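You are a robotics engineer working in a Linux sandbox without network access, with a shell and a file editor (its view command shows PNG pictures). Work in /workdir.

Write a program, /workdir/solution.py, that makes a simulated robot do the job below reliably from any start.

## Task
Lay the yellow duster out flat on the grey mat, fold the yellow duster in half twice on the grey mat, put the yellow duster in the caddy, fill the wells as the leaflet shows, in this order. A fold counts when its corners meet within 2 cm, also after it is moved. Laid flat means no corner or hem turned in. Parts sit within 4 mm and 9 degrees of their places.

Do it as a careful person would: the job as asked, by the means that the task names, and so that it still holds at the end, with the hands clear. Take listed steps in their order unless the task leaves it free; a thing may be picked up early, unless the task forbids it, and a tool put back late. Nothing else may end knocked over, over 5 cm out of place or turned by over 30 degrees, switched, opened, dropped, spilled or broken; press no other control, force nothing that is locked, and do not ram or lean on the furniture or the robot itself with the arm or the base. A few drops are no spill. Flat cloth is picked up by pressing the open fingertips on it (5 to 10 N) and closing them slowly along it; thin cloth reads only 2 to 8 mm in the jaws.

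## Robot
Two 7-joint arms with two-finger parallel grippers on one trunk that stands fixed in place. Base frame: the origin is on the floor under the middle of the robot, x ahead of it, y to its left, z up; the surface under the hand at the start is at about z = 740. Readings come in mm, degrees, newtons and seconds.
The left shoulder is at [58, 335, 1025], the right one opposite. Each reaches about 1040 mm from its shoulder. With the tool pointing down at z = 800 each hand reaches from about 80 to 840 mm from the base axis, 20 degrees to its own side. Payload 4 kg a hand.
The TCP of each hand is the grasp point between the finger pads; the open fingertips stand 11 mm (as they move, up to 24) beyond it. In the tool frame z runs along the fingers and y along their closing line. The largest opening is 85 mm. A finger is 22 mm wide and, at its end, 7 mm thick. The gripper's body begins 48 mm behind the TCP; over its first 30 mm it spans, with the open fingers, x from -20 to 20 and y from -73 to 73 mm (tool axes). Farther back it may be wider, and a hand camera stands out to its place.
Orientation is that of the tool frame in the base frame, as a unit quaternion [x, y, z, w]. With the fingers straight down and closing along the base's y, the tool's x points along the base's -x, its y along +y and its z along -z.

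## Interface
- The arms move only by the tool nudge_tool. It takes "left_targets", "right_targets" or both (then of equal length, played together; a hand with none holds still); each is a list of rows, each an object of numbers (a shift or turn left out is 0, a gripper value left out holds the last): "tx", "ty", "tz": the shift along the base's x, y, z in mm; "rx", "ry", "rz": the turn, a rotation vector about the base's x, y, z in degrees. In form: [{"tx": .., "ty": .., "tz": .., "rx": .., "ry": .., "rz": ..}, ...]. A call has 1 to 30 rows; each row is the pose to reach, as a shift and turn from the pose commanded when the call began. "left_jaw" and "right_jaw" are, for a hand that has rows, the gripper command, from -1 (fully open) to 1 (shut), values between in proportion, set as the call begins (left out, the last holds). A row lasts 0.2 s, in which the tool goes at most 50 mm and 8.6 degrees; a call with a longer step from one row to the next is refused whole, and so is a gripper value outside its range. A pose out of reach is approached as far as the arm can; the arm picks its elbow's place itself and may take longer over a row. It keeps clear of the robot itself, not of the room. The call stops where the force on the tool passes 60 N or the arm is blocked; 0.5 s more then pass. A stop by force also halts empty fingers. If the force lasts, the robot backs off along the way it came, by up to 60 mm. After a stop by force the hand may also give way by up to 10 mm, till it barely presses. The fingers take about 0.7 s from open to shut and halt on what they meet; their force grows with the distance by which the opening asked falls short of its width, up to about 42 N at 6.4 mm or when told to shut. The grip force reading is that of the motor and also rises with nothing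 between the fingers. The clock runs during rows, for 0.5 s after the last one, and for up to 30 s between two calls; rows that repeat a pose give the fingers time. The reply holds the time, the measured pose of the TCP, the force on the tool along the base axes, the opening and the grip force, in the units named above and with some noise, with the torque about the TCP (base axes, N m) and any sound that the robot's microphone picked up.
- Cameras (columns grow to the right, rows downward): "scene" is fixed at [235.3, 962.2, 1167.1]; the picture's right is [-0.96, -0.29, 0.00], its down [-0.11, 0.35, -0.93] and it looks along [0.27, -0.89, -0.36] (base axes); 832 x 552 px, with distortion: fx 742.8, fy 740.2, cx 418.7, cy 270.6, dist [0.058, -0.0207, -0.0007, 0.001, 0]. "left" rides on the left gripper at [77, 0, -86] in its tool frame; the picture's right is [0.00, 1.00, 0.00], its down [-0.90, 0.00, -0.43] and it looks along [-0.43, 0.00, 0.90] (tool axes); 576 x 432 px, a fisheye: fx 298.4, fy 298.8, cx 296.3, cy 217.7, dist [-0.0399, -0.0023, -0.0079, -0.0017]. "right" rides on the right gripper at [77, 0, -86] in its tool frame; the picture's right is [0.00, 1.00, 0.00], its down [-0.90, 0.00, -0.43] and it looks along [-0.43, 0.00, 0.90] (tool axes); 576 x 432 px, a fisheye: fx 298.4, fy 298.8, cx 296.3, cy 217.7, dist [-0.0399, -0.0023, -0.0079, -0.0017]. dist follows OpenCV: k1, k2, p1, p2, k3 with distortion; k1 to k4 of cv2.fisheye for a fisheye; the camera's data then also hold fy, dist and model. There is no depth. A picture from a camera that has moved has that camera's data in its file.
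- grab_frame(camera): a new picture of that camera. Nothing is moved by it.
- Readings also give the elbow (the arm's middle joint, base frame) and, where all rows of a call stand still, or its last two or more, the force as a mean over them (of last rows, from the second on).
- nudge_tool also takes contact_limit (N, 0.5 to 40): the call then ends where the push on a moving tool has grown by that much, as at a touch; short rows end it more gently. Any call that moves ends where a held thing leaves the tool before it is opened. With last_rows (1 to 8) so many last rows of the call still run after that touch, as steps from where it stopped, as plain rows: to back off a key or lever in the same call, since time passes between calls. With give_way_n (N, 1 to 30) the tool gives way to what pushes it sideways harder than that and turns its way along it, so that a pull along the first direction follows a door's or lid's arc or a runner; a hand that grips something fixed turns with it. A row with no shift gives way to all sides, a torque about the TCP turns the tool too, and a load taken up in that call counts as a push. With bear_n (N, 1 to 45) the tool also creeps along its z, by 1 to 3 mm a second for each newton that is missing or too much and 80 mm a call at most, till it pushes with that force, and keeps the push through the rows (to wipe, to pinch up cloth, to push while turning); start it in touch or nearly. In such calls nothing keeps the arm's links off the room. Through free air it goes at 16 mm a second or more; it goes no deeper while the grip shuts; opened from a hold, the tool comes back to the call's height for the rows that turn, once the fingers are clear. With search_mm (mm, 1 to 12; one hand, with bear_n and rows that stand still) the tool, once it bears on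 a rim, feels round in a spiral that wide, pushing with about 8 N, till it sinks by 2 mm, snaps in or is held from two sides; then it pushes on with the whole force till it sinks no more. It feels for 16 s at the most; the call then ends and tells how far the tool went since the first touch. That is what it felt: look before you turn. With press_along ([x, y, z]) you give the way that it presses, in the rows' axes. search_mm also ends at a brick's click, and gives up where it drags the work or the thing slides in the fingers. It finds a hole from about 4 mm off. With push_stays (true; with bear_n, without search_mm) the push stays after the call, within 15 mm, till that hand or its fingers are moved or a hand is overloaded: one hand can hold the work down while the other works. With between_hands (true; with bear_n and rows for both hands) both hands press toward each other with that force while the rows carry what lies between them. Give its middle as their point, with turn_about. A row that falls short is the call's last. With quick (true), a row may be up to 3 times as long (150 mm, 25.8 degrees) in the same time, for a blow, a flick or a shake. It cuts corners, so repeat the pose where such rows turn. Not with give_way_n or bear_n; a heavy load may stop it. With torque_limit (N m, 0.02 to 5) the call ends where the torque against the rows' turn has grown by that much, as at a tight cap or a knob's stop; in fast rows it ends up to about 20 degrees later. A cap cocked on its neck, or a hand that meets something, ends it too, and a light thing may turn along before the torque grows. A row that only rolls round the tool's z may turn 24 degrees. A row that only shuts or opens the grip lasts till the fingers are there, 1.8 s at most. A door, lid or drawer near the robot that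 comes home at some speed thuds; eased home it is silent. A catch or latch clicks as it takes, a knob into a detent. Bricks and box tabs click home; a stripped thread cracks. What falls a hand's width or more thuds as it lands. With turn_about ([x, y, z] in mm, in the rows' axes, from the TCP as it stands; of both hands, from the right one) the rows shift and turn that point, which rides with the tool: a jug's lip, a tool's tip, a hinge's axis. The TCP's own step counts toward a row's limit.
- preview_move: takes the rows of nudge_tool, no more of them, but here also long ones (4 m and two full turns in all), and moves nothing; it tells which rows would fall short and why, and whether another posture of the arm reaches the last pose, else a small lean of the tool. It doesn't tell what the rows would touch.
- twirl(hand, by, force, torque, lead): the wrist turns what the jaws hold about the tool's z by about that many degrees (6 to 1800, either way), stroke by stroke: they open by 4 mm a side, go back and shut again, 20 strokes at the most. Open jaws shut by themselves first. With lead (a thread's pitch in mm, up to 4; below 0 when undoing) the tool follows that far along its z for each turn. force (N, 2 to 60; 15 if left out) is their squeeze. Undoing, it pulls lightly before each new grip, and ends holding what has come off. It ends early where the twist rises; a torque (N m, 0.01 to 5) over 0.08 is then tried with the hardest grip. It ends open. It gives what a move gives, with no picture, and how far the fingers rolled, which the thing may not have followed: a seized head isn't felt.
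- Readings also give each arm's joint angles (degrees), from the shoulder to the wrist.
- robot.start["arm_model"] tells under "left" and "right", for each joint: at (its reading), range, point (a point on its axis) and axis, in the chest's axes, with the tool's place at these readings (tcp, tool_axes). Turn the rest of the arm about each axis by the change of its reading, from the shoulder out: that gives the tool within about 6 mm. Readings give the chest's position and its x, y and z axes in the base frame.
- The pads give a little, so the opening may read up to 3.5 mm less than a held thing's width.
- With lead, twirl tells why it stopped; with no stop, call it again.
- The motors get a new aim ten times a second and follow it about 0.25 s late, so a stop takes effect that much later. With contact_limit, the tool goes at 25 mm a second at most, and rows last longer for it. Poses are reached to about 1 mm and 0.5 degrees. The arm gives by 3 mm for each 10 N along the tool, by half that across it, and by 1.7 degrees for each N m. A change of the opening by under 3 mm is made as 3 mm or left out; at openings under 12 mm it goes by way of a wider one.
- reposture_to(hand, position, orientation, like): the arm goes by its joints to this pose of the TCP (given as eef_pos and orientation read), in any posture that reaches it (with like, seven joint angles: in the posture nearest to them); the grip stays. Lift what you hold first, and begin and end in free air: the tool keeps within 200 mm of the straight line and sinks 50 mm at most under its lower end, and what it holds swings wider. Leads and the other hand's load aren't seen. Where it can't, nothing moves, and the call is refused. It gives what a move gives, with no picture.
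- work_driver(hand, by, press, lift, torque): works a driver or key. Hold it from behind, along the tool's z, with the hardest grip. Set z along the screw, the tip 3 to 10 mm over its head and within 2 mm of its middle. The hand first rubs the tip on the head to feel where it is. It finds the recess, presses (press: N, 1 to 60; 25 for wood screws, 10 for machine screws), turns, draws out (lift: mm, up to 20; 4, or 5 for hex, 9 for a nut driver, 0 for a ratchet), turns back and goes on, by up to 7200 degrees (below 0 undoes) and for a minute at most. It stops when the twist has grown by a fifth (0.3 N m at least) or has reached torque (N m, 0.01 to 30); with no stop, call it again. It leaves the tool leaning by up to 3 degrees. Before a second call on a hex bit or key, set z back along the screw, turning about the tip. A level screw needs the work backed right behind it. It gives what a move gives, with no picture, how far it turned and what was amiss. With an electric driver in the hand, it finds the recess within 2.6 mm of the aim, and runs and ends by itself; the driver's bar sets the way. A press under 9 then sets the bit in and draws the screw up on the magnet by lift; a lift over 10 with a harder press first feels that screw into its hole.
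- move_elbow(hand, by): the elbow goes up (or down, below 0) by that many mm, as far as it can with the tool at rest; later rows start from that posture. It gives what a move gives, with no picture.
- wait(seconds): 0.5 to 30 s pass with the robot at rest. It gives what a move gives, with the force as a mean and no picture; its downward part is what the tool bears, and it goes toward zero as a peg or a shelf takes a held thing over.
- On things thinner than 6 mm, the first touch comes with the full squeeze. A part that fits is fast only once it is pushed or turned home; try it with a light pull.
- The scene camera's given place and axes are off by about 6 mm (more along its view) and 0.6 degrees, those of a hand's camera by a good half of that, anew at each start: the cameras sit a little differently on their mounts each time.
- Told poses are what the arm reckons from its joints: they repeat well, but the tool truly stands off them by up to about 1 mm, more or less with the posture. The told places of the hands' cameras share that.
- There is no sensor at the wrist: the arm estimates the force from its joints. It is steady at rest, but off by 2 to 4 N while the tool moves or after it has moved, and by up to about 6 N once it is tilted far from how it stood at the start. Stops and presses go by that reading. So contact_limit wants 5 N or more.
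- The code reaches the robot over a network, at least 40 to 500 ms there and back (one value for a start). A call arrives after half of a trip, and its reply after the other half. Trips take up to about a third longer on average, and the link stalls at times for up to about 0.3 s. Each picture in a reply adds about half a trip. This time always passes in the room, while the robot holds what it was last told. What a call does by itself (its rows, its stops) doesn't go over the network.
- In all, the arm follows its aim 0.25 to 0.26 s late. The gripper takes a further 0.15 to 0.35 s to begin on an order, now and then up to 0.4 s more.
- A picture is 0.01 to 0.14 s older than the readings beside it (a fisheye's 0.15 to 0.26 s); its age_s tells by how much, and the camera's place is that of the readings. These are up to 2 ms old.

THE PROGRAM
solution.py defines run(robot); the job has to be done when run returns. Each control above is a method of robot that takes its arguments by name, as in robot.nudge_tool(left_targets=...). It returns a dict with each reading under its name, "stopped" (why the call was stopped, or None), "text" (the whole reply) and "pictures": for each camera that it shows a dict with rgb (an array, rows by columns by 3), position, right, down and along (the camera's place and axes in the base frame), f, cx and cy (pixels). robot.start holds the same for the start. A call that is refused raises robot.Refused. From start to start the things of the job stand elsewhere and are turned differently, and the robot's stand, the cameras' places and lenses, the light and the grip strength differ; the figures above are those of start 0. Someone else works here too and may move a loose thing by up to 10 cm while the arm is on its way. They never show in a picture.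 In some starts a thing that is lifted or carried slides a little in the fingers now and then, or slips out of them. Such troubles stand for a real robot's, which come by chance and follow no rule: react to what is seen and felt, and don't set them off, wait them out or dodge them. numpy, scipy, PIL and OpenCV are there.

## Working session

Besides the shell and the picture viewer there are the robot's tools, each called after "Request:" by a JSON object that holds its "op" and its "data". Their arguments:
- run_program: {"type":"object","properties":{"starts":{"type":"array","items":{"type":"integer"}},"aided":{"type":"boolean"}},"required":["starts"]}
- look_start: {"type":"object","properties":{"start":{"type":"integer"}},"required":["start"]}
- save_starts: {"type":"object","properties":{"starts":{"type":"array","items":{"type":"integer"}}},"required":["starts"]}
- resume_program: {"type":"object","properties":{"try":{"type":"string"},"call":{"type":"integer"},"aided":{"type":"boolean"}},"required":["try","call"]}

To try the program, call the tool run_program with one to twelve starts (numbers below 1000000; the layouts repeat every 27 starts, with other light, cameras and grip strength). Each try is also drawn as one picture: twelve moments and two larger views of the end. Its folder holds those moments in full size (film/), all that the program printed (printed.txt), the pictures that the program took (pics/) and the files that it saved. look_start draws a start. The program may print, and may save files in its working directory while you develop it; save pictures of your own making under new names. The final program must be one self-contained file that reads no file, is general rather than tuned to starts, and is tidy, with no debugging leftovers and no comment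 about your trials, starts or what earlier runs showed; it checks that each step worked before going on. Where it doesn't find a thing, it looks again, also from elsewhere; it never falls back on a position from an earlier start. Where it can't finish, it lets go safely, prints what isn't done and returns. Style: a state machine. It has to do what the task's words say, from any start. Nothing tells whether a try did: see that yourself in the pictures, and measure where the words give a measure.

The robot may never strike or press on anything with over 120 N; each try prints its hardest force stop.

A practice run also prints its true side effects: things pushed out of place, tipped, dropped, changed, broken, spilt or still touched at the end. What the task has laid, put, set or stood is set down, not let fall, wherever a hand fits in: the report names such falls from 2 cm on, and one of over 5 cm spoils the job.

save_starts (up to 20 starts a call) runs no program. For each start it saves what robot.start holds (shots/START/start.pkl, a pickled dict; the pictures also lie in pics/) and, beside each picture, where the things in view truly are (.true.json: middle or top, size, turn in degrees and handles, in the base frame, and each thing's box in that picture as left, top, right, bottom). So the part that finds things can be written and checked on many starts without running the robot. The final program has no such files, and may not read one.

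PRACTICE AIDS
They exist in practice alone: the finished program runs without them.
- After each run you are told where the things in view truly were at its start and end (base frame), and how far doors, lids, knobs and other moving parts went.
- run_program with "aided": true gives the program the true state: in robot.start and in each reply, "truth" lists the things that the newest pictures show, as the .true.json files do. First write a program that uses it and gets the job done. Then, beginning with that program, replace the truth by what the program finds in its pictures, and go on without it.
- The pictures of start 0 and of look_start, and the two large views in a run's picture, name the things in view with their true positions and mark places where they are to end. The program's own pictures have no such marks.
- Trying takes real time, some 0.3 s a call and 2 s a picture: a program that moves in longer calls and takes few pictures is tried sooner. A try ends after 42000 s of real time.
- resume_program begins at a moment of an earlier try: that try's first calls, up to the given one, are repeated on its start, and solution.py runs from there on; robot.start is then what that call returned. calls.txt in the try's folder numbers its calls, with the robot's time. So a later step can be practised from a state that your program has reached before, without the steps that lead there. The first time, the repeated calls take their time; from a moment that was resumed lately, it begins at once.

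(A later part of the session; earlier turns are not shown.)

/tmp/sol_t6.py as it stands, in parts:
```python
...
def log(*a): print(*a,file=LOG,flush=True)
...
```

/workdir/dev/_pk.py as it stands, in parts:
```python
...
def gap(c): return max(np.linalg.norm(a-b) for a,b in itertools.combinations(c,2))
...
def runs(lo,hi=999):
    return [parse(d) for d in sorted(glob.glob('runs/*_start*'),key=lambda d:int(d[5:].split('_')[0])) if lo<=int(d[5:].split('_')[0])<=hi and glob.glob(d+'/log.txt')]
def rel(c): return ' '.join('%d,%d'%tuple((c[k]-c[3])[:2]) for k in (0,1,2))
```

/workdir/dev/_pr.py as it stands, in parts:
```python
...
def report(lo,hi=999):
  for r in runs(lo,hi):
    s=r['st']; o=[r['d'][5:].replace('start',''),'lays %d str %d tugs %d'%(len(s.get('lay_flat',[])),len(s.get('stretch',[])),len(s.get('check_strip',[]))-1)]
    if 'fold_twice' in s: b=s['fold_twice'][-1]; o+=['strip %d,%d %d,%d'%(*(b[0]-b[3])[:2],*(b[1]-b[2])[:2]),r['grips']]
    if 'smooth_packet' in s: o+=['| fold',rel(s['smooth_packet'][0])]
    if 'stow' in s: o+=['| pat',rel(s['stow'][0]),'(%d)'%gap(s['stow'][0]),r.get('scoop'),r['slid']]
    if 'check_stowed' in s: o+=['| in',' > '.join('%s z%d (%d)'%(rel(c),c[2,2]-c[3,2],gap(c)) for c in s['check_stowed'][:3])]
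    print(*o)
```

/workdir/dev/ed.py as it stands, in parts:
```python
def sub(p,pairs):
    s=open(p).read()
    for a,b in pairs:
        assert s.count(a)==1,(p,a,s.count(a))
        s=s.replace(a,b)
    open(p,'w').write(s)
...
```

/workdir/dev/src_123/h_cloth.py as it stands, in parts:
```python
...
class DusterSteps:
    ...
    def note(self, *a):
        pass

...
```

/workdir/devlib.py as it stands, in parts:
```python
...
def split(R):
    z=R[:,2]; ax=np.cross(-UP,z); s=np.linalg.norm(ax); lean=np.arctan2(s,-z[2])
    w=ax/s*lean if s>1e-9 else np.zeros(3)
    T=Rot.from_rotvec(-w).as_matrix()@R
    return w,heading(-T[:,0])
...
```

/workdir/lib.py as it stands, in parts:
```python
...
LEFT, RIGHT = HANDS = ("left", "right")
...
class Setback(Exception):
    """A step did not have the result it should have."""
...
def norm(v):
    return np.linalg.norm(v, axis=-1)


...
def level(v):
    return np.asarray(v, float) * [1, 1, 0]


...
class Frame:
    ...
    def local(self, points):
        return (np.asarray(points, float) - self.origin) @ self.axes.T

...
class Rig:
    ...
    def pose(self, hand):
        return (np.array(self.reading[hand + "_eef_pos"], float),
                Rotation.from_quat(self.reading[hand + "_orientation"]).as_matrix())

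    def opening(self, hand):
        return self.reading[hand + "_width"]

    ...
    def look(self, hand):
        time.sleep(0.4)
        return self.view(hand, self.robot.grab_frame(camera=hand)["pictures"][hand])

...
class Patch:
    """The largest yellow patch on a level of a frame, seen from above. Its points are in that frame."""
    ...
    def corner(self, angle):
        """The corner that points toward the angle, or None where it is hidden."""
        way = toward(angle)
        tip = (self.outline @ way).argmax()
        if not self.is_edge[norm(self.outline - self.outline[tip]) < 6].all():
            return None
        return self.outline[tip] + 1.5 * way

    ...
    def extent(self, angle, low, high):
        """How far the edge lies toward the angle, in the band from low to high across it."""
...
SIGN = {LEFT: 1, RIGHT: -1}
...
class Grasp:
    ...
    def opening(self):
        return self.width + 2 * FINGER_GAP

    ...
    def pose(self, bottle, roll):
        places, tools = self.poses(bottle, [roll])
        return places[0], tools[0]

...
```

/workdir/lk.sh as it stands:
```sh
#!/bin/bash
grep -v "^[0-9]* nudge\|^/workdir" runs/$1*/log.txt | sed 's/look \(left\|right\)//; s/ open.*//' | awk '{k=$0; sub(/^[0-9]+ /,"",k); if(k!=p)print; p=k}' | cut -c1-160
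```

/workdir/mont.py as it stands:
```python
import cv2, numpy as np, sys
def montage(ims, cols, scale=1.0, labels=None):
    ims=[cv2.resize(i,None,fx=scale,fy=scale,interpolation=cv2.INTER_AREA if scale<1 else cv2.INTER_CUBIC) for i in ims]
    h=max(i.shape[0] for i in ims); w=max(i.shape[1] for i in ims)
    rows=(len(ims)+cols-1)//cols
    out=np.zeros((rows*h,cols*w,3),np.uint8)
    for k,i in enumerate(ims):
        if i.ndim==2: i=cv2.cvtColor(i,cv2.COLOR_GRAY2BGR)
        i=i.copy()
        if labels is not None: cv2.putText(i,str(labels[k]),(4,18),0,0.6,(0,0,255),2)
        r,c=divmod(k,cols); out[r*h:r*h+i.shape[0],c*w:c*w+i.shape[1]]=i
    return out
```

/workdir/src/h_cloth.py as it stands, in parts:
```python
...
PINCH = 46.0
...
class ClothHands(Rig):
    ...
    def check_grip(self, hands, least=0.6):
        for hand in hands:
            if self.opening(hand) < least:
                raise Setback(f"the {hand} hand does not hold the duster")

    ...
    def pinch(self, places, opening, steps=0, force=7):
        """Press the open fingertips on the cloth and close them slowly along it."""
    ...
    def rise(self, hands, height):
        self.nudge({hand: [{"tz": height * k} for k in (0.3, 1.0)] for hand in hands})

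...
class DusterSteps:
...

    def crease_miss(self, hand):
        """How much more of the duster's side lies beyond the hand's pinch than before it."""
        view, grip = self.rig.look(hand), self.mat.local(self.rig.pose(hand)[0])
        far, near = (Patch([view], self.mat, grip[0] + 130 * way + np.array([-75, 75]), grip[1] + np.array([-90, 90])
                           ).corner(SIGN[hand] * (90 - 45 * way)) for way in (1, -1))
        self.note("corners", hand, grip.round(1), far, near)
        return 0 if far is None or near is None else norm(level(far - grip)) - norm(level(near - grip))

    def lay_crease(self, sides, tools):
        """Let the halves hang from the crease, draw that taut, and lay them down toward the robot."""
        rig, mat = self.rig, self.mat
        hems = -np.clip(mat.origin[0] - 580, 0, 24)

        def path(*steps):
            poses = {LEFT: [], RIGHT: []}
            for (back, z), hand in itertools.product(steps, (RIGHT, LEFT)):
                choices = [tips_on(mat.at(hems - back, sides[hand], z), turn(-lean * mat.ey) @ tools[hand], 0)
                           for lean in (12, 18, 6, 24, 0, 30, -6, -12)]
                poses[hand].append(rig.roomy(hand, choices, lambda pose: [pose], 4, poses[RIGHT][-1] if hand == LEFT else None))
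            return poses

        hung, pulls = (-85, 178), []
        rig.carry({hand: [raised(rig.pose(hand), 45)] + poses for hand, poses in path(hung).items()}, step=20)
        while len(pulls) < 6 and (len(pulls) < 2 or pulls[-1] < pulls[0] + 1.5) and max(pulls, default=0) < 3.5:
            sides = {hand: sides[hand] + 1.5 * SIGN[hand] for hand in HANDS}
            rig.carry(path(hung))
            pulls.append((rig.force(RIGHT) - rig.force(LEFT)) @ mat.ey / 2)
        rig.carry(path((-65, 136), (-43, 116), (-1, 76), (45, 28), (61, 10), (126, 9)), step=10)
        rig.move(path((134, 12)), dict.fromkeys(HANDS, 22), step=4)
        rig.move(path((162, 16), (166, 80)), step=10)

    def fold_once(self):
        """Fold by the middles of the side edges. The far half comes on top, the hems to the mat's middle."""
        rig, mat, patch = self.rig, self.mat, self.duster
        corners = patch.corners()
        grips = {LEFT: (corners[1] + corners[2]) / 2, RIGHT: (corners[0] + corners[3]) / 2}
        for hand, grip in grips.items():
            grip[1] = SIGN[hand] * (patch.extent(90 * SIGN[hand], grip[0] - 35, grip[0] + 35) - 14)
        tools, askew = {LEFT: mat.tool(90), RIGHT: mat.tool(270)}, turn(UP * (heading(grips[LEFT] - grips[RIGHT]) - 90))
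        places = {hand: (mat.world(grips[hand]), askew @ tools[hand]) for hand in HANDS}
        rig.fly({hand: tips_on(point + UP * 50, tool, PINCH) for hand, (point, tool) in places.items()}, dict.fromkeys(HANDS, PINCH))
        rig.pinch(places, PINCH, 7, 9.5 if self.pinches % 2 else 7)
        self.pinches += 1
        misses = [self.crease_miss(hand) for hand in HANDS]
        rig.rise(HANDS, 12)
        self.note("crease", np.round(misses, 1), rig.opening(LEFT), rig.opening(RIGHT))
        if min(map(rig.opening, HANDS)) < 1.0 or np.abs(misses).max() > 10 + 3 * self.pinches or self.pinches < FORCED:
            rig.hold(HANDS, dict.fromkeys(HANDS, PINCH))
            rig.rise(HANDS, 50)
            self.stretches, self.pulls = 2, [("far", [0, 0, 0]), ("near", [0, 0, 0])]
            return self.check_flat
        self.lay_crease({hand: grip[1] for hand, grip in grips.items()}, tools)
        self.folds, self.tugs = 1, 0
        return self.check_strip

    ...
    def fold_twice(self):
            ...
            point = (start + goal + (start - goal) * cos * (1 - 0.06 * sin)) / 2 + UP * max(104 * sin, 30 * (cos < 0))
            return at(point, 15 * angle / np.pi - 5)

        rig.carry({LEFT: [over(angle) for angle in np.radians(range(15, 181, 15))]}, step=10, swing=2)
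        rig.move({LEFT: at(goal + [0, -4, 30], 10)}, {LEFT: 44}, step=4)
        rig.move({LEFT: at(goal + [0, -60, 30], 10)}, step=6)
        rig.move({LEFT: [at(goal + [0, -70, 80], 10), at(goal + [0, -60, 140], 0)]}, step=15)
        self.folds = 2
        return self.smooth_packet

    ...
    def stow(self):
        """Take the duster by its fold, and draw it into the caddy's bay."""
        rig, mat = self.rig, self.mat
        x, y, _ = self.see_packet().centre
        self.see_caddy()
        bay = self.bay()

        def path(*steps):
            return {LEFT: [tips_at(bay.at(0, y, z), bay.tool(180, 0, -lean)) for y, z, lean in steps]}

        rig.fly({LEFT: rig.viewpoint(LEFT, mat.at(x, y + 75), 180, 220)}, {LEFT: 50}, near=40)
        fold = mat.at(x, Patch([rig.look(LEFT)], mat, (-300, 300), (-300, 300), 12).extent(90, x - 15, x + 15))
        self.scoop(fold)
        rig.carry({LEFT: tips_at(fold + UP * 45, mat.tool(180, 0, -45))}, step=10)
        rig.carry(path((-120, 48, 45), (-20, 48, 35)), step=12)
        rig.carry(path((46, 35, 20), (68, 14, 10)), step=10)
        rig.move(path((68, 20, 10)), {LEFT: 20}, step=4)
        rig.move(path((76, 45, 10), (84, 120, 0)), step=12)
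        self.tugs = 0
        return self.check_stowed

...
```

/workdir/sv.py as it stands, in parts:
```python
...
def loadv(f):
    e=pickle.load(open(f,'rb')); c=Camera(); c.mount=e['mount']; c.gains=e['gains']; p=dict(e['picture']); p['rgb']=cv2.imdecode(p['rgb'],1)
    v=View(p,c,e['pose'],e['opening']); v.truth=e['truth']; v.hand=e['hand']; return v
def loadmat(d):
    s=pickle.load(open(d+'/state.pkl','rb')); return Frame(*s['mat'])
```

View /workdir/v/a.png

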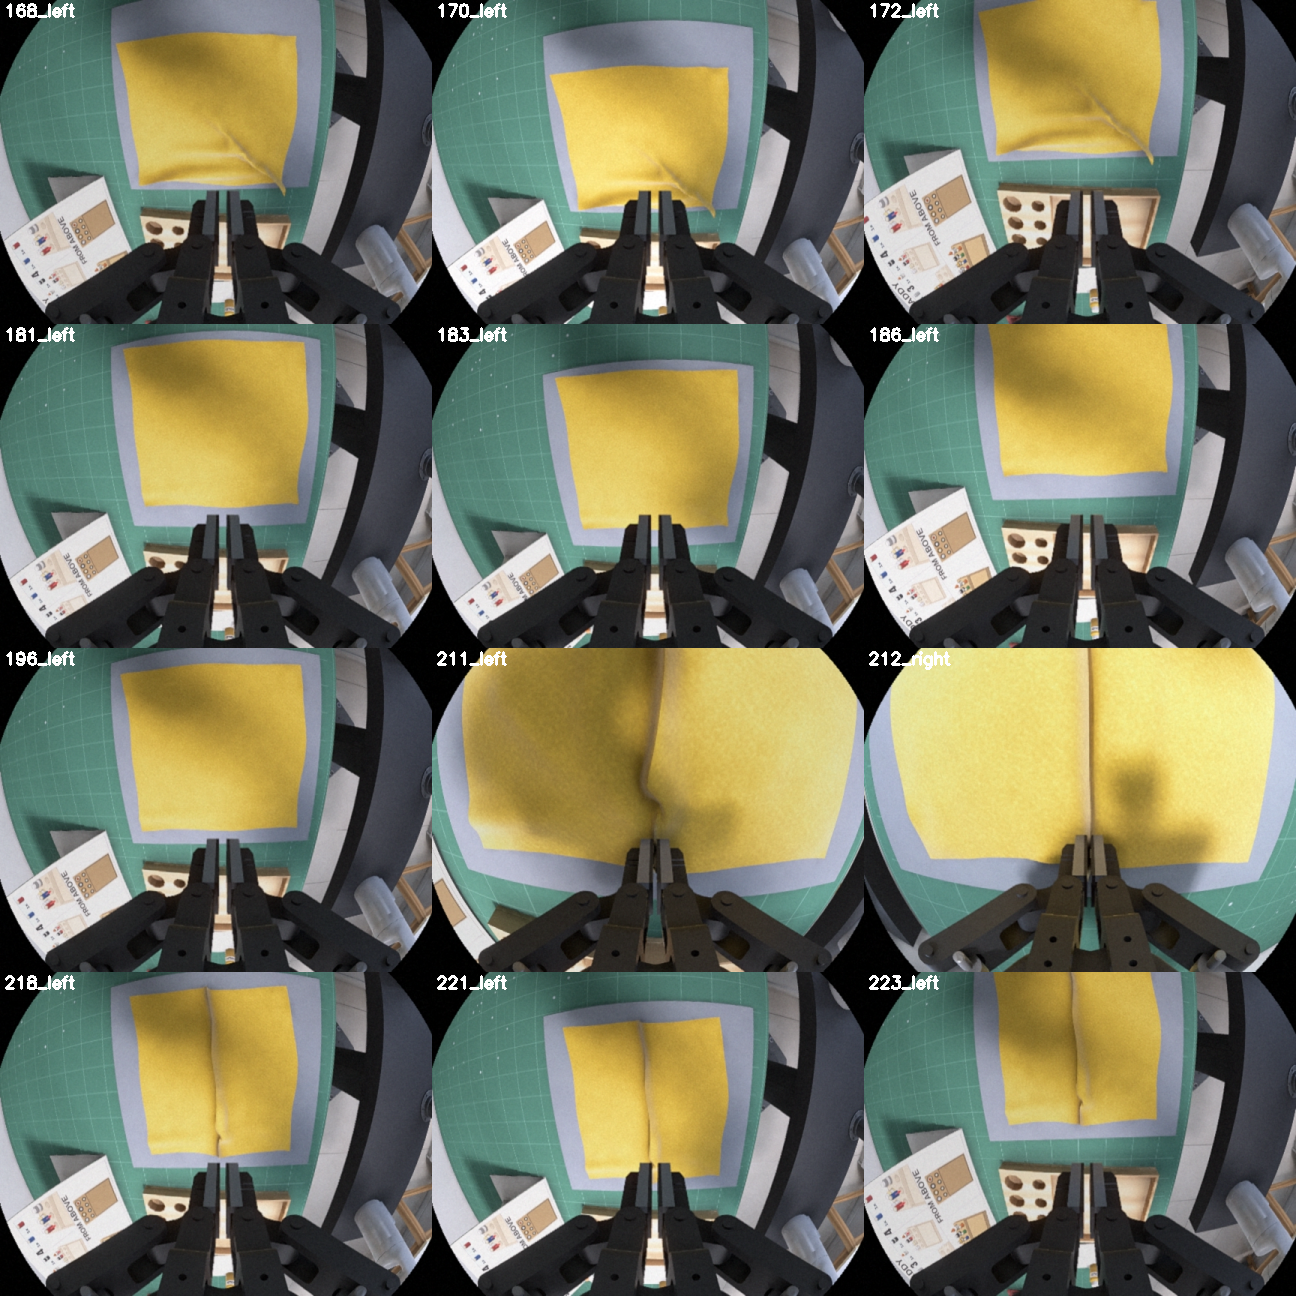

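```bash
cd /workdir; for s in 724 733; do awk '/^## fold_once/{p=1} /^## fold_twice/{p=0} p' runs/125_start$s/log.txt | sed 's/ q\[[^]]*\]//g' | cut -c1-150 | grep -v "^[0-9]* nudge.* w[0-9]*\.[0-9] g[01] *$" | head -42; echo; done; cat dev/_so.py; cat dev/_pk.py
```

```text
## fold_once 74 [[163, -146, 1], [153, 152, 1], [-146, 150, 6], [-137, -147, 1]] top 6 open 1.00
78 nudge t159 l p[587, 11, 768] F[1, 0, 7] w38.9 g0 r p[614, -254, 768] F[-2, 1, 8] w41.5 g3  
80 nudge t163 l p[585, 11, 768] F[-2, 1, 6] w32.4 g2 r p[615, -253, 769] F[-2, 1, 8] w32.4 g3  
82 nudge t166 l p[585, 11, 769] F[-4, 0, 7] w22.3 g3 r p[615, -253, 770] F[-1, 1, 8] w22.1 g2  
83 nudge t168 l p[585, 10, 769] F[-5, 1, 8] w18.0 g3 r p[615, -253, 770] F[-1, 1, 7] w18.4 g3  
84 nudge t169 l p[584, 10, 770] F[-4, -1, 6] w13.2 g3 r p[614, -253, 770] F[-2, 0, 9] w12.8 g4  
85 nudge t175 l p[585, 10, 769] F[-3, 0, 7] w4.3 g4 r p[616, -252, 770] F[2, 2, 7] w2.9 g5  
86 nudge t176 l p[585, 10, 769] F[-1, -1, 3] w4.0 g3 r p[615, -252, 770] F[3, 3, 3] w2.4 g3  
87 nudge t177 l p[585, 12, 770] F[-2, 0, 0] w1.6 g20 r p[614, -253, 770] F[2, 3, 0] w2.4 g3  
88 nudge t178 l p[585, 12, 772] F[-1, 1, 0] w1.6 g21 r p[614, -253, 773] F[1, 3, 0] w2.4 g3  
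90 nudge t180 r p[614, -253, 773] F[1, 2, 0] w1.9 g21  
91 nudge t182 l p[584, 12, 798] F[1, 2, -2] w1.6 g21 r p[614, -253, 799] F[1, 2, 0] w1.9 g21  
#> lost [] 1.6 1.9
92 nudge t184 l p[652, 17, 945] F[0, 1, 1] w1.6 g21 r p[669, -249, 946] F[0, 2, 0] w1.9 g21  
93 nudge t185 l p[651, 18, 946] F[-1, 1, 1] w1.6 g20 r p[668, -250, 946] F[0, 2, -1] w1.9 g20  
94 nudge t186 l p[651, 20, 946] F[-1, 0, 2] w1.6 g21 r p[669, -251, 946] F[0, 3, -1] w1.9 g21  
95 nudge t187 l p[650, 20, 946] F[-1, -1, 1] w1.6 g21 r p[669, -253, 946] F[1, 4, -1] w1.9 g21  
96 nudge t193 l p[450, 8, 777] F[2, -3, 1] w1.6 g21 r p[468, -267, 776] F[2, 4, 0] w1.9 g20  
97 nudge t194 l p[440, 7, 776] F[2, -3, 1] w1.6 g20 r p[458, -267, 777] F[1, 3, 0] w1.9 g21  
## check_strip 99 [[-10, -164, 1], [3, 135, 1], [-45, 165, 1], [-19, -133, 1]] top 16 open 0.54
102 look left [[-10, -164, 1], [3, 135, 1], [-45, 165, 1], [-19, -133, 1]] top 16 open 0.54
104 look left [[-10, -164, 1], [3, 135, 1], [-45, 165, 1], [-19, -133, 1]] top 16 open 0.54
106 look left [[-10, -164, 1], [3, 135, 1], [-45, 165, 1], [-19, -133, 1]] top 16 open 0.54
107 nudge t213 l p[576, 29, 810] F[2, 0, 2] w0.0 g17 r p[592, -295, 810] F[1, 2, 0] w0.0 g16  
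108 look left [[-10, -164, 1], [3, 135, 1], [-45, 165, 1], [-19, -133, 1]] top 16 open 0.54
109 look right [[-10, -164, 1], [3, 135, 1], [-45, 165, 1], [-19, -133, 1]] top 16 open 0.54
#> strip 4 0 6
110 nudge t218 l p[514, -10, 811] F[1, 1, -1] w0.0 g17 r p[530, -254, 810] F[0, 0, 0] w0.0 g16  
111 nudge t219 l p[514, -10, 772] F[0, 2, 1] w0.0 g17 r p[530, -254, 773] F[0, 1, 0] w0.0 g16  
112 nudge t220 l p[514, -10, 769] F[-1, 3, 7] w0.0 g16 r p[530, -254, 770] F[-2, 0, 8] w0.0 g16  
113 nudge t222 l p[510, -15, 769] F[2, 4, 5] w0.0 g17 r p[523, -259, 770] F[2, 2, 5] w0.0 g16  
114 nudge t223 l p[508, -15, 816] F[-2, 1, 0] w0.0 g17 r p[521, -260, 816] F[2, 1, 0] w0.0 g16  
## check_strip 114 [[-21, -169, 1], [0, 129, 1], [-45, 164, 1], [-19, -133, 1]] top 23 open 0.54
115 nudge t225 r p[533, -418, 984] F[-1, 1, 0] w0.0 g16  
117 look left [[-21, -169, 1], [0, 129, 1], [-45, 164, 1], [-19, -133, 1]] top 23 open 0.54
119 look left [[-21, -169, 1], [0, 129, 1], [-45, 164, 1], [-19, -133, 1]] top 23 open 0.54
121 look left [[-21, -169, 1], [0, 129, 1], [-45, 164, 1], [-19, -133, 1]] top 23 open 0.54
122 nudge t238 l p[571, 33, 810] F[2, 0, 1] w0.0 g17 r p[593, -291, 811] F[1, 2, -3] w0.0 g16  
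123 look left [[-21, -169, 1], [0, 129, 1], [-45, 164, 1], [-19, -133, 1]] top 23 open 0.54
124 look right [[-21, -169, 1], [0, 129, 1], [-45, 164, 1], [-19, -133, 1]] top 23 open 0.54
#> strip 4 0 6
125 nudge t243 l p[509, -7, 811] F[-1, 1, 0] w0.0 g17 r p[524, -259, 811] F[0, 1, 0] w0.0 g17  

## fold_once 84 [[158, -156, 1], [150, 146, 3], [-152, 144, 4], [-145, -158, 1]] top 4 open 1.00
89 nudge t185 l p[638, 98, 768] F[-1, 0, 7] w35.7 g3 r p[645, -172, 769] F[-3, 0, 8] w36.0 g2  
90 nudge t186 l p[639, 98, 768] F[-1, 0, 6] w32.0 g3 r p[645, -172, 769] F[-2, 0, 7] w31.3 g2  
91 nudge t188 l p[638, 98, 769] F[0, -1, 8] w27.2 g4 r p[644, -172, 769] F[-4, 0, 8] w25.5 g2  
92 nudge t190 l p[638, 98, 769] F[0, -2, 6] w21.1 g2 r p[644, -172, 769] F[-2, 1, 7] w21.8 g2  
93 nudge t191 l p[640, 98, 769] F[0, 0, 9] w17.3 g2 r p[645, -172, 770] F[-1, 1, 6] w16.7 g2  
94 nudge t192 l p[638, 98, 769] F[-2, 0, 8] w11.9 g2 r p[645, -172, 770] F[-2, 1, 8] w12.9 g3  
95 nudge t198 l p[639, 98, 769] F[0, 1, 8] w2.7 g3 r p[644, -172, 770] F[-3, 0, 7] w0.0 g2  
97 nudge t200 l p[638, 99, 769] F[0, -1, -1] w2.0 g26 r p[643, -172, 772] F[-3, 1, 1] w0.0 g0 stopped in row 1 (right hand): the held thing left the t
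98 nudge t201 l p[638, 99, 773] F[-3, 0, -1] w2.0 g25  
100 nudge t204 r p[643, -172, 772] F[-3, 1, 1] w0.0 g21  
101 nudge t205 l p[638, 98, 797] F[2, -1, -1] w2.0 g26 r p[642, -173, 796] F[-3, 1, 0] w0.0 g20  
#> lost ['right'] 2.0 0.0
105 nudge t209 r p[643, -166, 768] F[-3, -1, 7] w40.1 g2  
106 nudge t211 r p[644, -166, 769] F[-2, -1, 8] w36.0 g3  
107 nudge t212 r p[643, -166, 769] F[-2, -1, 8] w30.9 g2  
108 nudge t213 r p[644, -166, 769] F[-2, 0, 8] w26.9 g2  
109 nudge t214 r p[643, -166, 769] F[-2, -1, 7] w21.8 g2  
110 nudge t215 r p[643, -166, 770] F[-2, -1, 7] w17.3 g2  
111 nudge t216 r p[644, -166, 770] F[-1, -1, 7] w11.9 g2  
112 nudge t219 r p[646, -166, 772] F[1, 0, 7] w2.4 g26  
113 nudge t220 r p[644, -166, 772] F[0, 1, 4] w2.0 g26  
114 nudge t221 r p[643, -166, 774] F[-1, 0, 2] w2.0 g26  
115 nudge t222 l p[638, 98, 801] F[1, 0, -1] w2.0 g26 r p[642, -167, 799] F[-1, 1, 1] w2.0 g26  
#> lost [] 2.0 2.0
116 nudge t224 l p[692, 98, 946] F[1, -3, 0] w2.0 g26 r p[694, -171, 947] F[-2, 3, 1] w2.0 g26  
117 nudge t225 l p[692, 98, 946] F[1, -4, 0] w2.0 g26 r p[693, -172, 945] F[-2, 4, 1] w2.0 g26  
118 nudge t232 l p[493, 98, 778] F[0, -7, 0] w2.0 g26 r p[493, -173, 777] F[-1, 8, 2] w2.0 g26  
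119 nudge t233 l p[482, 98, 778] F[-1, -7, 0] w2.0 g26 r p[482, -173, 777] F[-1, 8, 2] w2.0 g26  
## check_strip 122 [[-33, -159, 1], [-23, 136, 5], [-25, 128, 1], [-86, -117, 7]] top 24 open 0.49
125 look left [[-33, -159, 1], [-23, 136, 5], [-25, 128, 1], [-86, -117, 7]] top 24 open 0.49
127 look left [[-33, -159, 1], [-23, 136, 5], [-25, 128, 1], [-86, -117, 7]] top 24 open 0.49
129 look left [[-33, -159, 1], [-23, 136, 5], [-25, 128, 1], [-86, -117, 7]] top 24 open 0.49
130 nudge t253 l p[603, 102, 810] F[0, 1, 1] w0.0 g21 r p[604, -192, 811] F[-2, 1, 1] w0.0 g20  
131 look left [[-33, -159, 1], [-23, 136, 5], [-25, 128, 1], [-86, -117, 7]] top 24 open 0.49
132 look right [[-33, -159, 1], [-23, 136, 5], [-25, 128, 1], [-86, -117, 7]] top 24 open 0.49
#> strip 4 0 6
133 nudge t259 l p[537, 68, 811] F[-1, 1, 0] w0.0 g21 r p[538, -156, 811] F[-2, 0, 2] w0.0 g20  
134 nudge t260 l p[537, 67, 772] F[1, -1, -1] w0.0 g21 r p[537, -156, 772] F[-2, 0, 1] w0.0 g20  
135 nudge t262 l p[537, 67, 769] F[-1, 0, 9] w0.0 g22 r p[537, -156, 770] F[-2, 0, 5] w0.0 g20  
136 nudge t263 l p[534, 63, 769] F[2, 2, 5] w0.0 g21 r p[530, -160, 769] F[0, 2, 5] w0.0 g20  
137 nudge t264 l p[531, 62, 816] F[0, 0, -1] w0.0 g22 r p[528, -162, 817] F[-1, 0, 1] w0.0 g20  

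from sv import *
import re
def offsets(runs):
    for d in sorted(sum([glob.glob(f'runs/{r}_*') for r in runs],[])):
        try: L=open(d+'/log.txt').read()
        except: continue
        for i,seg in enumerate([s for s in L.split('\n## ') if s.startswith('check_strip')]):
            m=re.search(r'#> strip (\S+) (\S+) (\S+)',seg)
            if not m: continue
            C=np.array(eval(re.search(r'\[\[.*?\]\]',seg).group(0)))
            yield d,i,seg,[int(x) for x in m.groups()],C
import glob,re,ast,itertools,numpy as np,sys
def corners(l):
    m=re.search(r'\[\[.*?\]\]',l); return np.array(ast.literal_eval(m.group(0))) if m else None
def gap(c): return max(np.linalg.norm(a-b) for a,b in itertools.combinations(c,2))
def parse(d):
    out=dict(d=d,grips=[],slid=[],st={}); state=None
    for l in open(d+'/log.txt'):
        if l.startswith('##'):
            state=l.split()[1]; c=corners(l)
            if c is not None: out['st'].setdefault(state,[]).append(c)
        elif l.startswith('#> grip') and state=='fold_twice': out['grips'].append(float(l.split()[2]))
        elif l.startswith('#> grip') and state=='stow': out['scoop']=float(l.split()[2])
        elif l.startswith('#> slid'): out['slid'].append(int(l.split()[2]))
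        elif l.startswith('#> packet'): out.setdefault('packet',[]).append(l[10:].strip())
    return out
def runs(lo,hi=999):
    return [parse(d) for d in sorted(glob.glob('runs/*_start*'),key=lambda d:int(d[5:].split('_')[0])) if lo<=int(d[5:].split('_')[0])<=hi and glob.glob(d+'/log.txt')]
def rel(c): return ' '.join('%d,%d'%tuple((c[k]-c[3])[:2]) for k in (0,1,2))
```

```bash
cd /workdir; cat sv.py; python - <<'E'
from sv import *
import re
rows=[]
for d in sorted(glob.glob('runs/126_*')):
    L=open(d+'/log.txt').read().split('\n')
    mat=loadmat(d)
    for i,l in enumerate(L):
        if l.startswith('#> corners'):
            hand=l.split()[2]; n=int(L[i-1].split()[0]); C=np.array(eval(re.search(r'\[\[.*?\]\]',L[i-1]).group(0)))
            v=loadv(f'{d}/view{n:03d}{hand[0]}.pkl'); v=v[0] if isinstance(v,tuple) else v
            g=mat.local(v.pose[0]); s=SIGN[hand]
            far,near=(C[1],C[2]) if s>0 else (C[0],C[3])
            true=norm(level(far-g))-norm(level(near-g))
            P=[Patch([v],mat,g[0]+130*w+np.array([-75,75]),g[1]+np.array([-90,90])) for w in (1,-1)]
            c=[p.corner(s*(90-45*w)) for p,w in zip(P,(1,-1))]
            m1=norm(level(c[0]-g))-norm(level(c[1]-g))
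            out=[]
            for lo,hi in ((-10,5),(-30,0),(-60,-20)):
                try:
                    b=sorted([g[1]+s*lo,g[1]+s*hi]); out.append(P[0].extent(0,*b)-P[1].extent(180,*b)-2*g[0])
                except Setback: out.append(np.nan)
            try:
                p=Patch([v],mat,(-220,220),(-220,220)); b=sorted([g[1]-s*40,g[1]-s*10]); out.append(p.extent(0,*b)-p.extent(180,*b)-2*g[0])
            except Setback: out.append(np.nan)
            rows.append([int(d[-3:]),s,true,m1,*out])
R=np.array(rows); np.set_printoptions(precision=1,suppress=True,linewidth=160)
for s in (1,-1):
    r=R[R[:,1]==s]; print(s,'mean',np.nanmean(r[:,2:],0),'sd',np.nanstd(r[:,2:],0),'max',np.nanmax(np.abs(r[:,2:]),0),'nan',np.isnan(r[:,2:]).sum(0),'err sd',np.nanstd(r[:,3:]-r[:,2:3],0))
print(R[R[:,0]==741])
E
```

```text
import glob,pickle,cv2,numpy as np
from lib import *
from mont import montage
np.set_printoptions(precision=2,suppress=True,linewidth=170)
def surveys(): return sorted(glob.glob('/workdir/runs/*/survey.pkl'),key=lambda f:int(f.split('start')[1].split('/')[0])%27)
def load(f):
    d=pickle.load(open(f,'rb')); mounts={h:Camera() for h in HANDS}; views=[]
    for e in d['log']:
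        p=dict(e['picture']); p['rgb']=cv2.imdecode(p['rgb'],1)
        v=View(p,mounts[e['hand']],e['pose'],e['opening']); v.tag=e['tag']; v.hand=e['hand']; views.append(v)
    for h in HANDS: mounts[h].balance([v for v in views if v.hand==h])
    return int(f.split('start')[1].split('/')[0]),views,d['truth'],mounts
def tframe(T,name='grey mat',z=744):
    t=T[name]; return Frame([*t['centre'][:2],z],wrap(t['yaw']+90))
def show(ims,cols,scale=1,labels=None): cv2.imwrite('/workdir/v/a.png',montage([np.clip(i[...,::-1] if i.ndim==3 else i,0,255).astype(np.uint8) for i in ims],cols,scale,labels))
def loadv(f):
    e=pickle.load(open(f,'rb')); c=Camera(); c.mount=e['mount']; c.gains=e['gains']; p=dict(e['picture']); p['rgb']=cv2.imdecode(p['rgb'],1)
    v=View(p,c,e['pose'],e['opening']); v.truth=e['truth']; v.hand=e['hand']; return v
def loadmat(d):
    s=pickle.load(open(d+'/state.pkl','rb')); return Frame(*s['mat'])
1 mean [ 1.2  0.3 -0.   4.7  0.6 19.2] sd [ 2.8  5.6  6.4  3.8  3.4 68.4] max [  6.6  28.1  20.   17.5  14.  138.3] nan [0 0 0 0 0 0] err sd [ 5.6  6.7  3.   3.  68.9]
-1 mean [ 5.2  4.4 -1.7 -3.2 -7.8 39.5] sd [ 1.9  3.7  2.   2.1  2.1 75. ] max [ 11.1  16.3   6.5   9.5  12.  140.3] nan [0 0 0 0 0 0] err sd [ 3.3  2.   2.2  2.4 74.6]
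[[ 741.     1.    -2.    28.1   -9.    17.5   14.    17.4]
 [ 741.    -1.     6.9   16.3   -3.    -9.   -12.  -140.3]
 [ 741.     1.     2.3    9.1   -5.5   12.     5.     8.6]
 [ 741.    -1.     7.1   13.6   -2.    -7.    -8.   127.7]
 [ 741.     1.     4.4   11.    -2.5   12.5    8.    14.7]
 [ 741.    -1.     4.7    0.7   -6.5   -9.5  -10.   126.2]
 [ 741.     1.    -0.1   18.2    3.5    8.    -0.     4.5]
 [ 741.    -1.     4.4   13.6   -3.5   -7.5  -10.   128.1]
 [ 741.     1.     3.6    5.8   -2.5    8.5    5.   132.9]
 [ 741.    -1.     5.1   15.7   -2.5   -8.    -9.   126. ]]
```

```bash
cd /workdir; python - <<'E'
exec(open('dev/ed.py').read())
old=open('src/h_cloth.py').read()
a=old.index('    def crease_miss(self, hand):'); b=old.index('    def lay_crease(')
c=old.index('        rig.pinch(places, PINCH, 7, 9.5'); d=old.index('        self.lay_crease({hand: grip[1]')
sub('src/h_cloth.py',[(old[a:b],'''    def off_centre(self, hand):
        """How much more of the duster lies beyond the hand's pinch than before it."""
        view, (x, y, _) = self.rig.look(hand), self.mat.local(self.rig.pose(hand)[0])
        band = y - 28 * SIGN[hand] + np.array([-15, 15])
        far, near = (Patch([view], self.mat, (low, low + 150), (y - 90, y + 90)).extent(angle, *band) for low, angle in ((x + 55, 0), (x - 205, 180)))
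        return far - near - 2 * x

'''),
(old[c:d],'''        rig.pinch(places, PINCH, 7, 9)
        self.pinches += 1
        misses = [self.off_centre(hand) for hand in HANDS]
        rig.rise(HANDS, 20)
        self.note("crease", np.round(misses, 1), rig.opening(LEFT), rig.opening(RIGHT))
        rig.check_grip(HANDS, 1.0)
        if np.abs(misses).max() > 11 + 5 * self.pinches:
            raise Setback("the crease is not in the duster's middle")
''')])
exec(open('dev/_pk.py').read())
for r in runs(110,125):
    L=open(r['d']+'/log.txt').read(); s=r['st']
    if 'smooth_packet' not in s or 'fold_twice' not in s: continue
    seg=[x for x in L.split('\n## ') if x.startswith('fold_twice')][-1]
    stops=[l.split()[0]+':'+re.search(r'w\S+',l).group(0) for l in seg.split('\n') if 'stopped' in l]
    b=s['fold_twice'][-1]
    f=s['smooth_packet'][0]
    if stops or gap(f)>19 or len(r['grips'])>1: print(r['d'][5:],'strip %d,%d %d,%d'%(*(b[0]-b[3])[:2],*(b[1]-b[2])[:2]),r['grips'],stops,'| fold',rel(f),'(%d)'%gap(f),'| pat',*( [rel(s['stow'][0]),'(%d)'%gap(s['stow'][0])] if 'stow' in s else []),'| end',*(['(%d)'%gap(s['check_stowed'][-1])] if 'check_stowed' in s else []))
print(sum('smooth_packet' in r['st'] for r in runs(110,125)))
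E
```

```text
112_start412 strip -3,-17 4,-9 [2.3] [] | fold -2,-17 -2,-12 -14,74 (92) | pat -3,-24 -3,-21 -13,67 (92) | end
113_start412 strip -3,-17 4,-9 [3.6] [] | fold 2,-13 3,-2 -1,10 (31) | pat 2,-14 3,-3 0,3 (19) | end
114_start433 strip -4,-11 1,-7 [4.0] [] | fold -1,-15 2,-5 2,5 (24) | pat -2,-16 1,-6 1,0 (19) | end (16)
114_start415 strip -6,-13 -1,-9 [2.7, 3.1] [] | fold 3,-9 -7,-9 -3,10 (25) | pat 3,-9 -7,-11 -2,2 (15) | end (17)
114_start418 strip -4,-3 -5,-4 [3.6] [] | fold 13,12 -8,-19 0,5 (37) | pat 13,13 -9,-21 0,-2 (40) | end (42)
114_start414 strip -4,-13 -1,-8 [3.3] [] | fold 14,1 -5,-9 -4,0 (22) | pat 12,-1 -7,-11 -4,-5 (21) | end (16)
114_start423 strip -4,-13 -1,-9 [4.4] [] | fold 12,-2 -17,-18 -7,5 (33) | pat 12,-2 -17,-19 -6,-4 (33) | end (22)
114_start408 strip -7,-14 1,-6 [3.5] [] | fold 5,-6 2,-3 2,7 (19) | pat 6,-6 2,-4 0,1 (13) | end (15)
114_start435 strip -5,-19 -2,-5 [4.0] [] | fold -1,-12 3,-3 4,4 (23) | pat -1,-12 2,-5 3,-3 (14) | end (16)
114_start401 strip -4,-13 0,-6 [2.2, 3.0] [] | fold 18,8 -6,-19 -3,2 (36) | pat 18,8 -6,-21 -2,-5 (37) | end (53)
114_start413 strip -6,-14 4,-7 [4.1] [] | fold 9,-3 2,-8 0,4 (22) | pat 8,-3 1,-10 -1,-3 (14) | end (15)
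115_start446 strip -1,-20 23,-18 [2.9, 10.4] ['155:w0.0'] | fold -1,-20 -7,-11 -31,-15 (37) | pat -1,-21 -7,-12 -30,-22 (37) | end (25)
115_start449 strip -3,-19 1,-4 [3.2] ['120:w28.2', '128:w0.0'] | fold -2,-22 -5,-20 -4,-7 (24) | pat -2,-22 -5,-21 -4,-16 (22) | end (19)
115_start418 strip 1,-4 -1,-1 [2.4, 2.8, 2.8] [] | fold 3,-6 -4,-13 -6,3 (21) | pat 3,-6 -3,-14 -5,-5 (15) | end (16)
115_start453 strip 6,-4 -1,-5 [3.2] ['152:w0.0'] | fold 7,-7 3,-4 3,1 (18) | pat 7,-8 4,-6 2,-6 (11) | end (15)
115_start443 strip 6,-11 1,-6 [4.3] [] | fold 8,-15 3,-14 2,-6 (19) | pat 8,-15 2,-15 2,-14 (17) | end (17)
115_start454 strip 1,-16 3,-6 [3.2] ['120:w0.0'] | fold 2,-17 2,-15 0,-12 (17) | pat 1,-18 1,-16 -3,-17 (19) | end (16)
115_start432 strip -4,-13 2,-3 [3.6] ['151:w0.0'] | fold -3,-15 0,-12 -2,-4 (21) | pat -3,-15 1,-14 -3,-12 (15) | end (17)
115_start458 strip 2,-10 1,-5 [3.3] ['138:w0.0'] | fold 2,-11 0,-7 1,1 (22) | pat 2,-12 3,-9 2,-7 (13) | end (16)
115_start423 strip 1,-10 2,-4 [3.6] [] | fold 2,-13 -3,-7 -5,0 (24) | pat 2,-13 -3,-9 -5,-8 (13) | end (18)
115_start414 strip 3,-5 -2,-6 [3.9] [] | fold 4,-10 -3,-10 0,4 (25) | pat 4,-12 -3,-13 -1,-7 (13) | end (16)
116_start535 strip 1,-12 -2,-5 [3.5] [] | fold 2,-15 2,-12 4,-2 (21) | pat 2,-15 2,-14 3,-10 (15) | end (14)
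116_start543 strip -2,-10 1,-5 [3.4] [] | fold 2,-13 2,-11 3,0 (19) | pat 2,-14 2,-12 2,-6 (14) | end (17)
116_start513 strip 0,-10 4,-4 [3.6] [] | fold 1,-12 -10,-10 -6,0 (22) | pat 1,-13 -10,-15 -7,-9 (18) | end (17)
116_start557 strip -3,-10 1,-5 [3.6] [] | fold -1,-14 5,-5 5,3 (21) | pat -1,-14 6,-6 4,-2 (15) | end (17)
116_start486 strip 4,-10 0,-2 [3.6] [] | fold 5,-13 2,-14 -1,-1 (26) | pat 4,-16 1,-21 0,-12 (21) | end (17)
116_start489 strip 2,-16 2,-7 [2.7, 4.1] [] | fold 2,-19 -1,-12 -5,-3 (26) | pat 2,-20 -1,-14 -5,-11 (20) | end (16)
121_start714 strip 0,-10 -2,-2 [3.6] [] | fold 1,-10 2,-4 2,3 (19) | pat 1,-12 2,-8 1,-4 (12) | end (15)
121_start706 strip -12,-16 -58,-10 [2.4, 2.4, 2.4] [] | fold -11,-15 -64,-7 -13,-6 (64) | pat -11,-17 -64,-7 -13,-12 (64) | end (67)
121_start724 strip -4,-14 1,-4 [10.8] [] | fold -2,-18 -17,8 3,166 (184) | pat | end
121_start710 strip 0,-14 -1,-6 [6.1] [] | fold 1,-14 -4,-12 -6,-2 (21) | pat 1,-14 -4,-16 -5,-11 (16) | end (14)
121_start702 strip -6,-11 0,-4 [3.5] [] | fold -3,-13 2,-8 1,1 (23) | pat -4,-16 2,-13 1,-9 (16) | end (15)
121_start704 strip 16,5 -42,8 [1.5, 1.9, 1.9] [] | fold 15,5 -67,51 -79,216 (231) | pat | end
121_start716 strip -5,-12 2,-4 [3.2] [] | fold -4,-15 3,-10 2,0 (24) | pat -4,-16 4,-11 2,-7 (16) | end (18)
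121_start718 strip 0,-11 -2,-3 [3.3] [] | fold 2,-11 0,-18 5,-6 (20) | pat 2,-11 1,-20 4,-13 (20) | end (12)
121_start720 strip -4,-12 0,-3 [4.8] [] | fold -2,-14 4,-1 3,5 (24) | pat -2,-14 4,-2 3,-1 (17) | end (19)
121_start722 strip -4,-13 3,-3 [4.0] [] | fold -3,-16 2,-9 0,0 (23) | pat -3,-16 2,-12 -1,-7 (16) | end (17)
121_start712 strip -1,-14 0,-6 [8.7] ['126:w42.0'] | fold 0,-16 -3,-3 -5,2 (22) | pat 0,-16 -3,-4 -7,-4 (16) | end (16)
123_start724 strip -4,-15 4,-37 [10.8, 10.8, 2.4] [] | fold -3,-15 -2,-21 -1,-13 (21) | pat | end
125_start732 strip -3,-9 -1,-6 [2.9] [] | fold -2,-12 1,-3 -3,2 (22) | pat -2,-12 1,-5 -3,-6 (12) | end (11)
125_start735 strip -2,-8 1,-5 [9.5, 2.4] [] | fold 1,-10 4,-18 2,-1 (24) | pat 1,-10 4,-19 3,-12 (19) | end (20)
125_start724 strip -49,-54 14,-35 [1.9] [] | fold -59,-63 -13,-13 -5,-55 (86) | pat -58,-62 -10,-11 -4,-63 (84) | end (69)
125_start723 strip -5,-11 -4,-5 [4.0] [] | fold -2,-15 0,-7 4,0 (21) | pat -3,-15 1,-9 3,-6 (15) | end (14)
125_start733 strip 15,-53 3,-5 [2.4] [] | fold 10,-55 -5,-53 1,-42 (55) | pat 9,-55 -9,-58 -3,-52 (58) | end (24)
125_start730 strip 0,-15 4,-7 [3.6] [] | fold 1,-16 -5,-17 -8,-4 (22) | pat 1,-16 -5,-18 -9,-12 (18) | end (14)
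125_start704 strip 4,-8 2,-4 [3.4] ['133:w28.5'] | fold 7,-9 -18,-25 -15,-13 (31) | pat 7,-9 -18,-27 -15,-20 (32) | end
125_start706 strip -2,-7 1,-3 [3.7] [] | fold 0,-11 5,-2 3,7 (24) | pat 0,-11 5,-6 2,0 (15) | end (14)
125_start703 strip -6,-10 -2,-4 [3.6] [] | fold -5,-12 5,-3 5,5 (20) | pat -5,-12 5,-5 7,1 (18) | end (16)
125_start707 strip -1,-7 0,-4 [3.5] [] | fold 0,-7 -5,-15 -1,2 (21) | pat 0,-8 -5,-16 -1,-5 (16) | end (7)
125_start734 strip -3,-14 1,-6 [3.1] [] | fold -1,-17 2,-11 0,-3 (21) | pat -3,-20 1,-14 -1,-9 (20) | end (13)
63
```

```bash
cd /workdir; for d in 125_start704 115_start449 125_start732; do awk '/^## fold_twice/{p=1} /^## smooth/{p=0} p' runs/$d/log.txt | sed 's/ q\[[^]]*\]//g' | cut -c1-260 | sed -n '1p;7,30p'; echo; done
```

```text
## fold_twice 123 [[-6, -161, 2], [3, 140, 4], [1, 144, 1], [-10, -153, 1]] top 13 open 0.52
129 nudge t257 l p[459, 12, 768] F[0, 1, -1] w50.5 g0  
130 nudge t258 l p[459, 12, 766] F[-2, 2, 8] w50.9 g2  
131 nudge t260 l p[460, 11, 767] F[-2, 6, 6] w41.4 g4  
132 nudge t261 l p[460, 10, 768] F[-2, 10, 9] w32.3 g4  
133 nudge t263 l p[460, 0, 769] F[0, -1, 1] w28.5 g0 stopped in row 2 (left hand): the held thing left the tool; the commanded pose is now the measured one 
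134 nudge t265 l p[461, 0, 769] F[-2, 4, 7] w20.9 g2  
135 nudge t266 l p[461, -4, 769] F[-1, 5, 7] w11.8 g2  
136 nudge t273 l p[463, -9, 769] F[0, 3, 7] w4.6 g12  
137 nudge t274 l p[461, -11, 769] F[-1, 1, 2] w4.2 g12  
138 nudge t275 l p[461, -12, 772] F[-1, 1, 1] w4.2 g12  
139 nudge t276 l p[461, -12, 772] F[-1, 1, 1] w4.9 g2  
140 nudge t277 l p[461, -12, 772] F[-1, 1, 1] w3.4 g40  
141 look left [[-5, -161, 1], [-22, 132, 11], [-27, 136, 1], [-9, -154, 1]] top 22 open 0.46
#> grip 3.4 0.0
142 nudge t279 r p[527, -220, 796] F[0, 0, 0] w0.0 g33  
143 nudge t281 r p[552, -460, 994] F[0, -1, 1] w0.0 g33  
144 nudge t288 l p[457, -210, 820] F[-1, 0, 0] w3.4 g41  
145 nudge t290 l p[457, -227, 798] F[0, 0, 0] w3.4 g41  
146 nudge t291 l p[457, -229, 798] F[-1, 0, 0] w44.8 g0  
147 nudge t294 l p[458, -282, 798] F[1, -1, -1] w44.8 g0  
148 nudge t296 l p[458, -279, 908] F[-1, 0, 0] w44.8 g0  

## fold_twice 109 [[-2, -162, 1], [8, 139, 4], [7, 143, 1], [1, -143, 1]] top 14 open 0.52
115 nudge t229 r p[482, -281, 769] F[-2, -1, 7] w0.0 g29  
116 nudge t231 l p[410, -47, 768] F[0, -1, 1] w49.9 g0  
117 nudge t232 l p[410, -47, 766] F[-1, 0, 8] w50.6 g2  
118 nudge t234 l p[410, -46, 767] F[-3, 5, 6] w43.2 g4  
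119 nudge t235 l p[411, -50, 768] F[-1, 7, 8] w34.6 g3  
120 nudge t237 l p[411, -57, 768] F[0, 0, 2] w28.2 g0 stopped in row 2 (left hand): the held thing left the tool; the commanded pose is now the measured one 
121 nudge t238 l p[412, -56, 768] F[0, 5, 8] w20.5 g3  
122 nudge t240 l p[413, -60, 769] F[-2, 6, 9] w13.1 g4  
123 nudge t242 l p[414, -66, 769] F[0, 5, 7] w3.2 g36  
124 nudge t243 l p[412, -68, 769] F[1, 1, 2] w3.2 g36  
125 nudge t244 l p[411, -69, 771] F[0, 0, 1] w3.2 g36  
126 look left [[-2, -163, 1], [-2, 133, 3], [-12, 144, 3], [2, -143, 1]] top 22 open 0.47
#> pin [-1. -0.  6.]
#> grip 3.2
127 nudge t245 r p[482, -280, 797] F[0, 0, 0] w0.0 g29  
128 nudge t248 r p[437, -595, 959] F[-2, 0, 1] w0.0 g30 stopped in row 11 (right hand): the arm was blocked (forearm on something outside); the commanded pose is now the measured one 
129 nudge t255 l p[418, -270, 820] F[0, 0, 1] w3.2 g36  
130 nudge t256 l p[418, -285, 798] F[0, 0, 1] w3.2 g36  
131 nudge t258 l p[418, -288, 798] F[1, 0, 1] w43.5 g0  
132 nudge t260 l p[421, -341, 798] F[0, 1, 0] w43.5 g0  
133 nudge t263 l p[419, -339, 907] F[-1, 0, 1] w43.5 g0  

## fold_twice 119 [[-4, -150, 2], [-1, 151, 5], [0, 157, 1], [-1, -141, 2]] top 15 open 0.52
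125 nudge t256 r p[467, -147, 769] F[0, -3, 7] w0.0 g35  
126 nudge t258 l p[410, 90, 768] F[1, 2, 1] w50.4 g0  
127 nudge t260 l p[411, 90, 766] F[0, 1, 6] w50.4 g1  
128 nudge t261 l p[411, 90, 767] F[1, 7, 8] w43.2 g3  
129 nudge t263 l p[411, 87, 768] F[1, 9, 8] w34.0 g4  
130 nudge t264 l p[411, 83, 769] F[2, 8, 8] w26.8 g3  
131 nudge t266 l p[411, 78, 769] F[0, 6, 7] w19.2 g2  
132 nudge t267 l p[411, 75, 769] F[0, 6, 7] w11.5 g1  
133 nudge t269 l p[410, 69, 769] F[-1, 6, 7] w3.1 g44  
134 nudge t270 l p[409, 68, 770] F[-1, 3, 2] w2.9 g44  
135 nudge t271 l p[410, 68, 773] F[0, 3, 1] w2.9 g44  
136 look left [[-4, -150, 2], [-11, 143, 1], [-19, 155, 1], [-1, -141, 2]] top 21 open 0.47
#> grip 2.9 0.0
137 nudge t273 r p[467, -148, 796] F[2, -1, 0] w0.0 g36  
138 nudge t276 r p[476, -402, 994] F[1, 0, 0] w0.0 g35  
139 nudge t282 l p[403, -136, 820] F[2, 2, -1] w2.9 g43  
140 nudge t284 l p[403, -153, 798] F[0, 1, 0] w2.9 g44  
141 nudge t286 l p[403, -158, 798] F[1, 3, -1] w43.9 g0  
142 nudge t288 l p[400, -213, 798] F[0, 1, 2] w43.9 g0  
143 nudge t291 l p[401, -209, 908] F[0, 1, -1] w43.9 g0  
```

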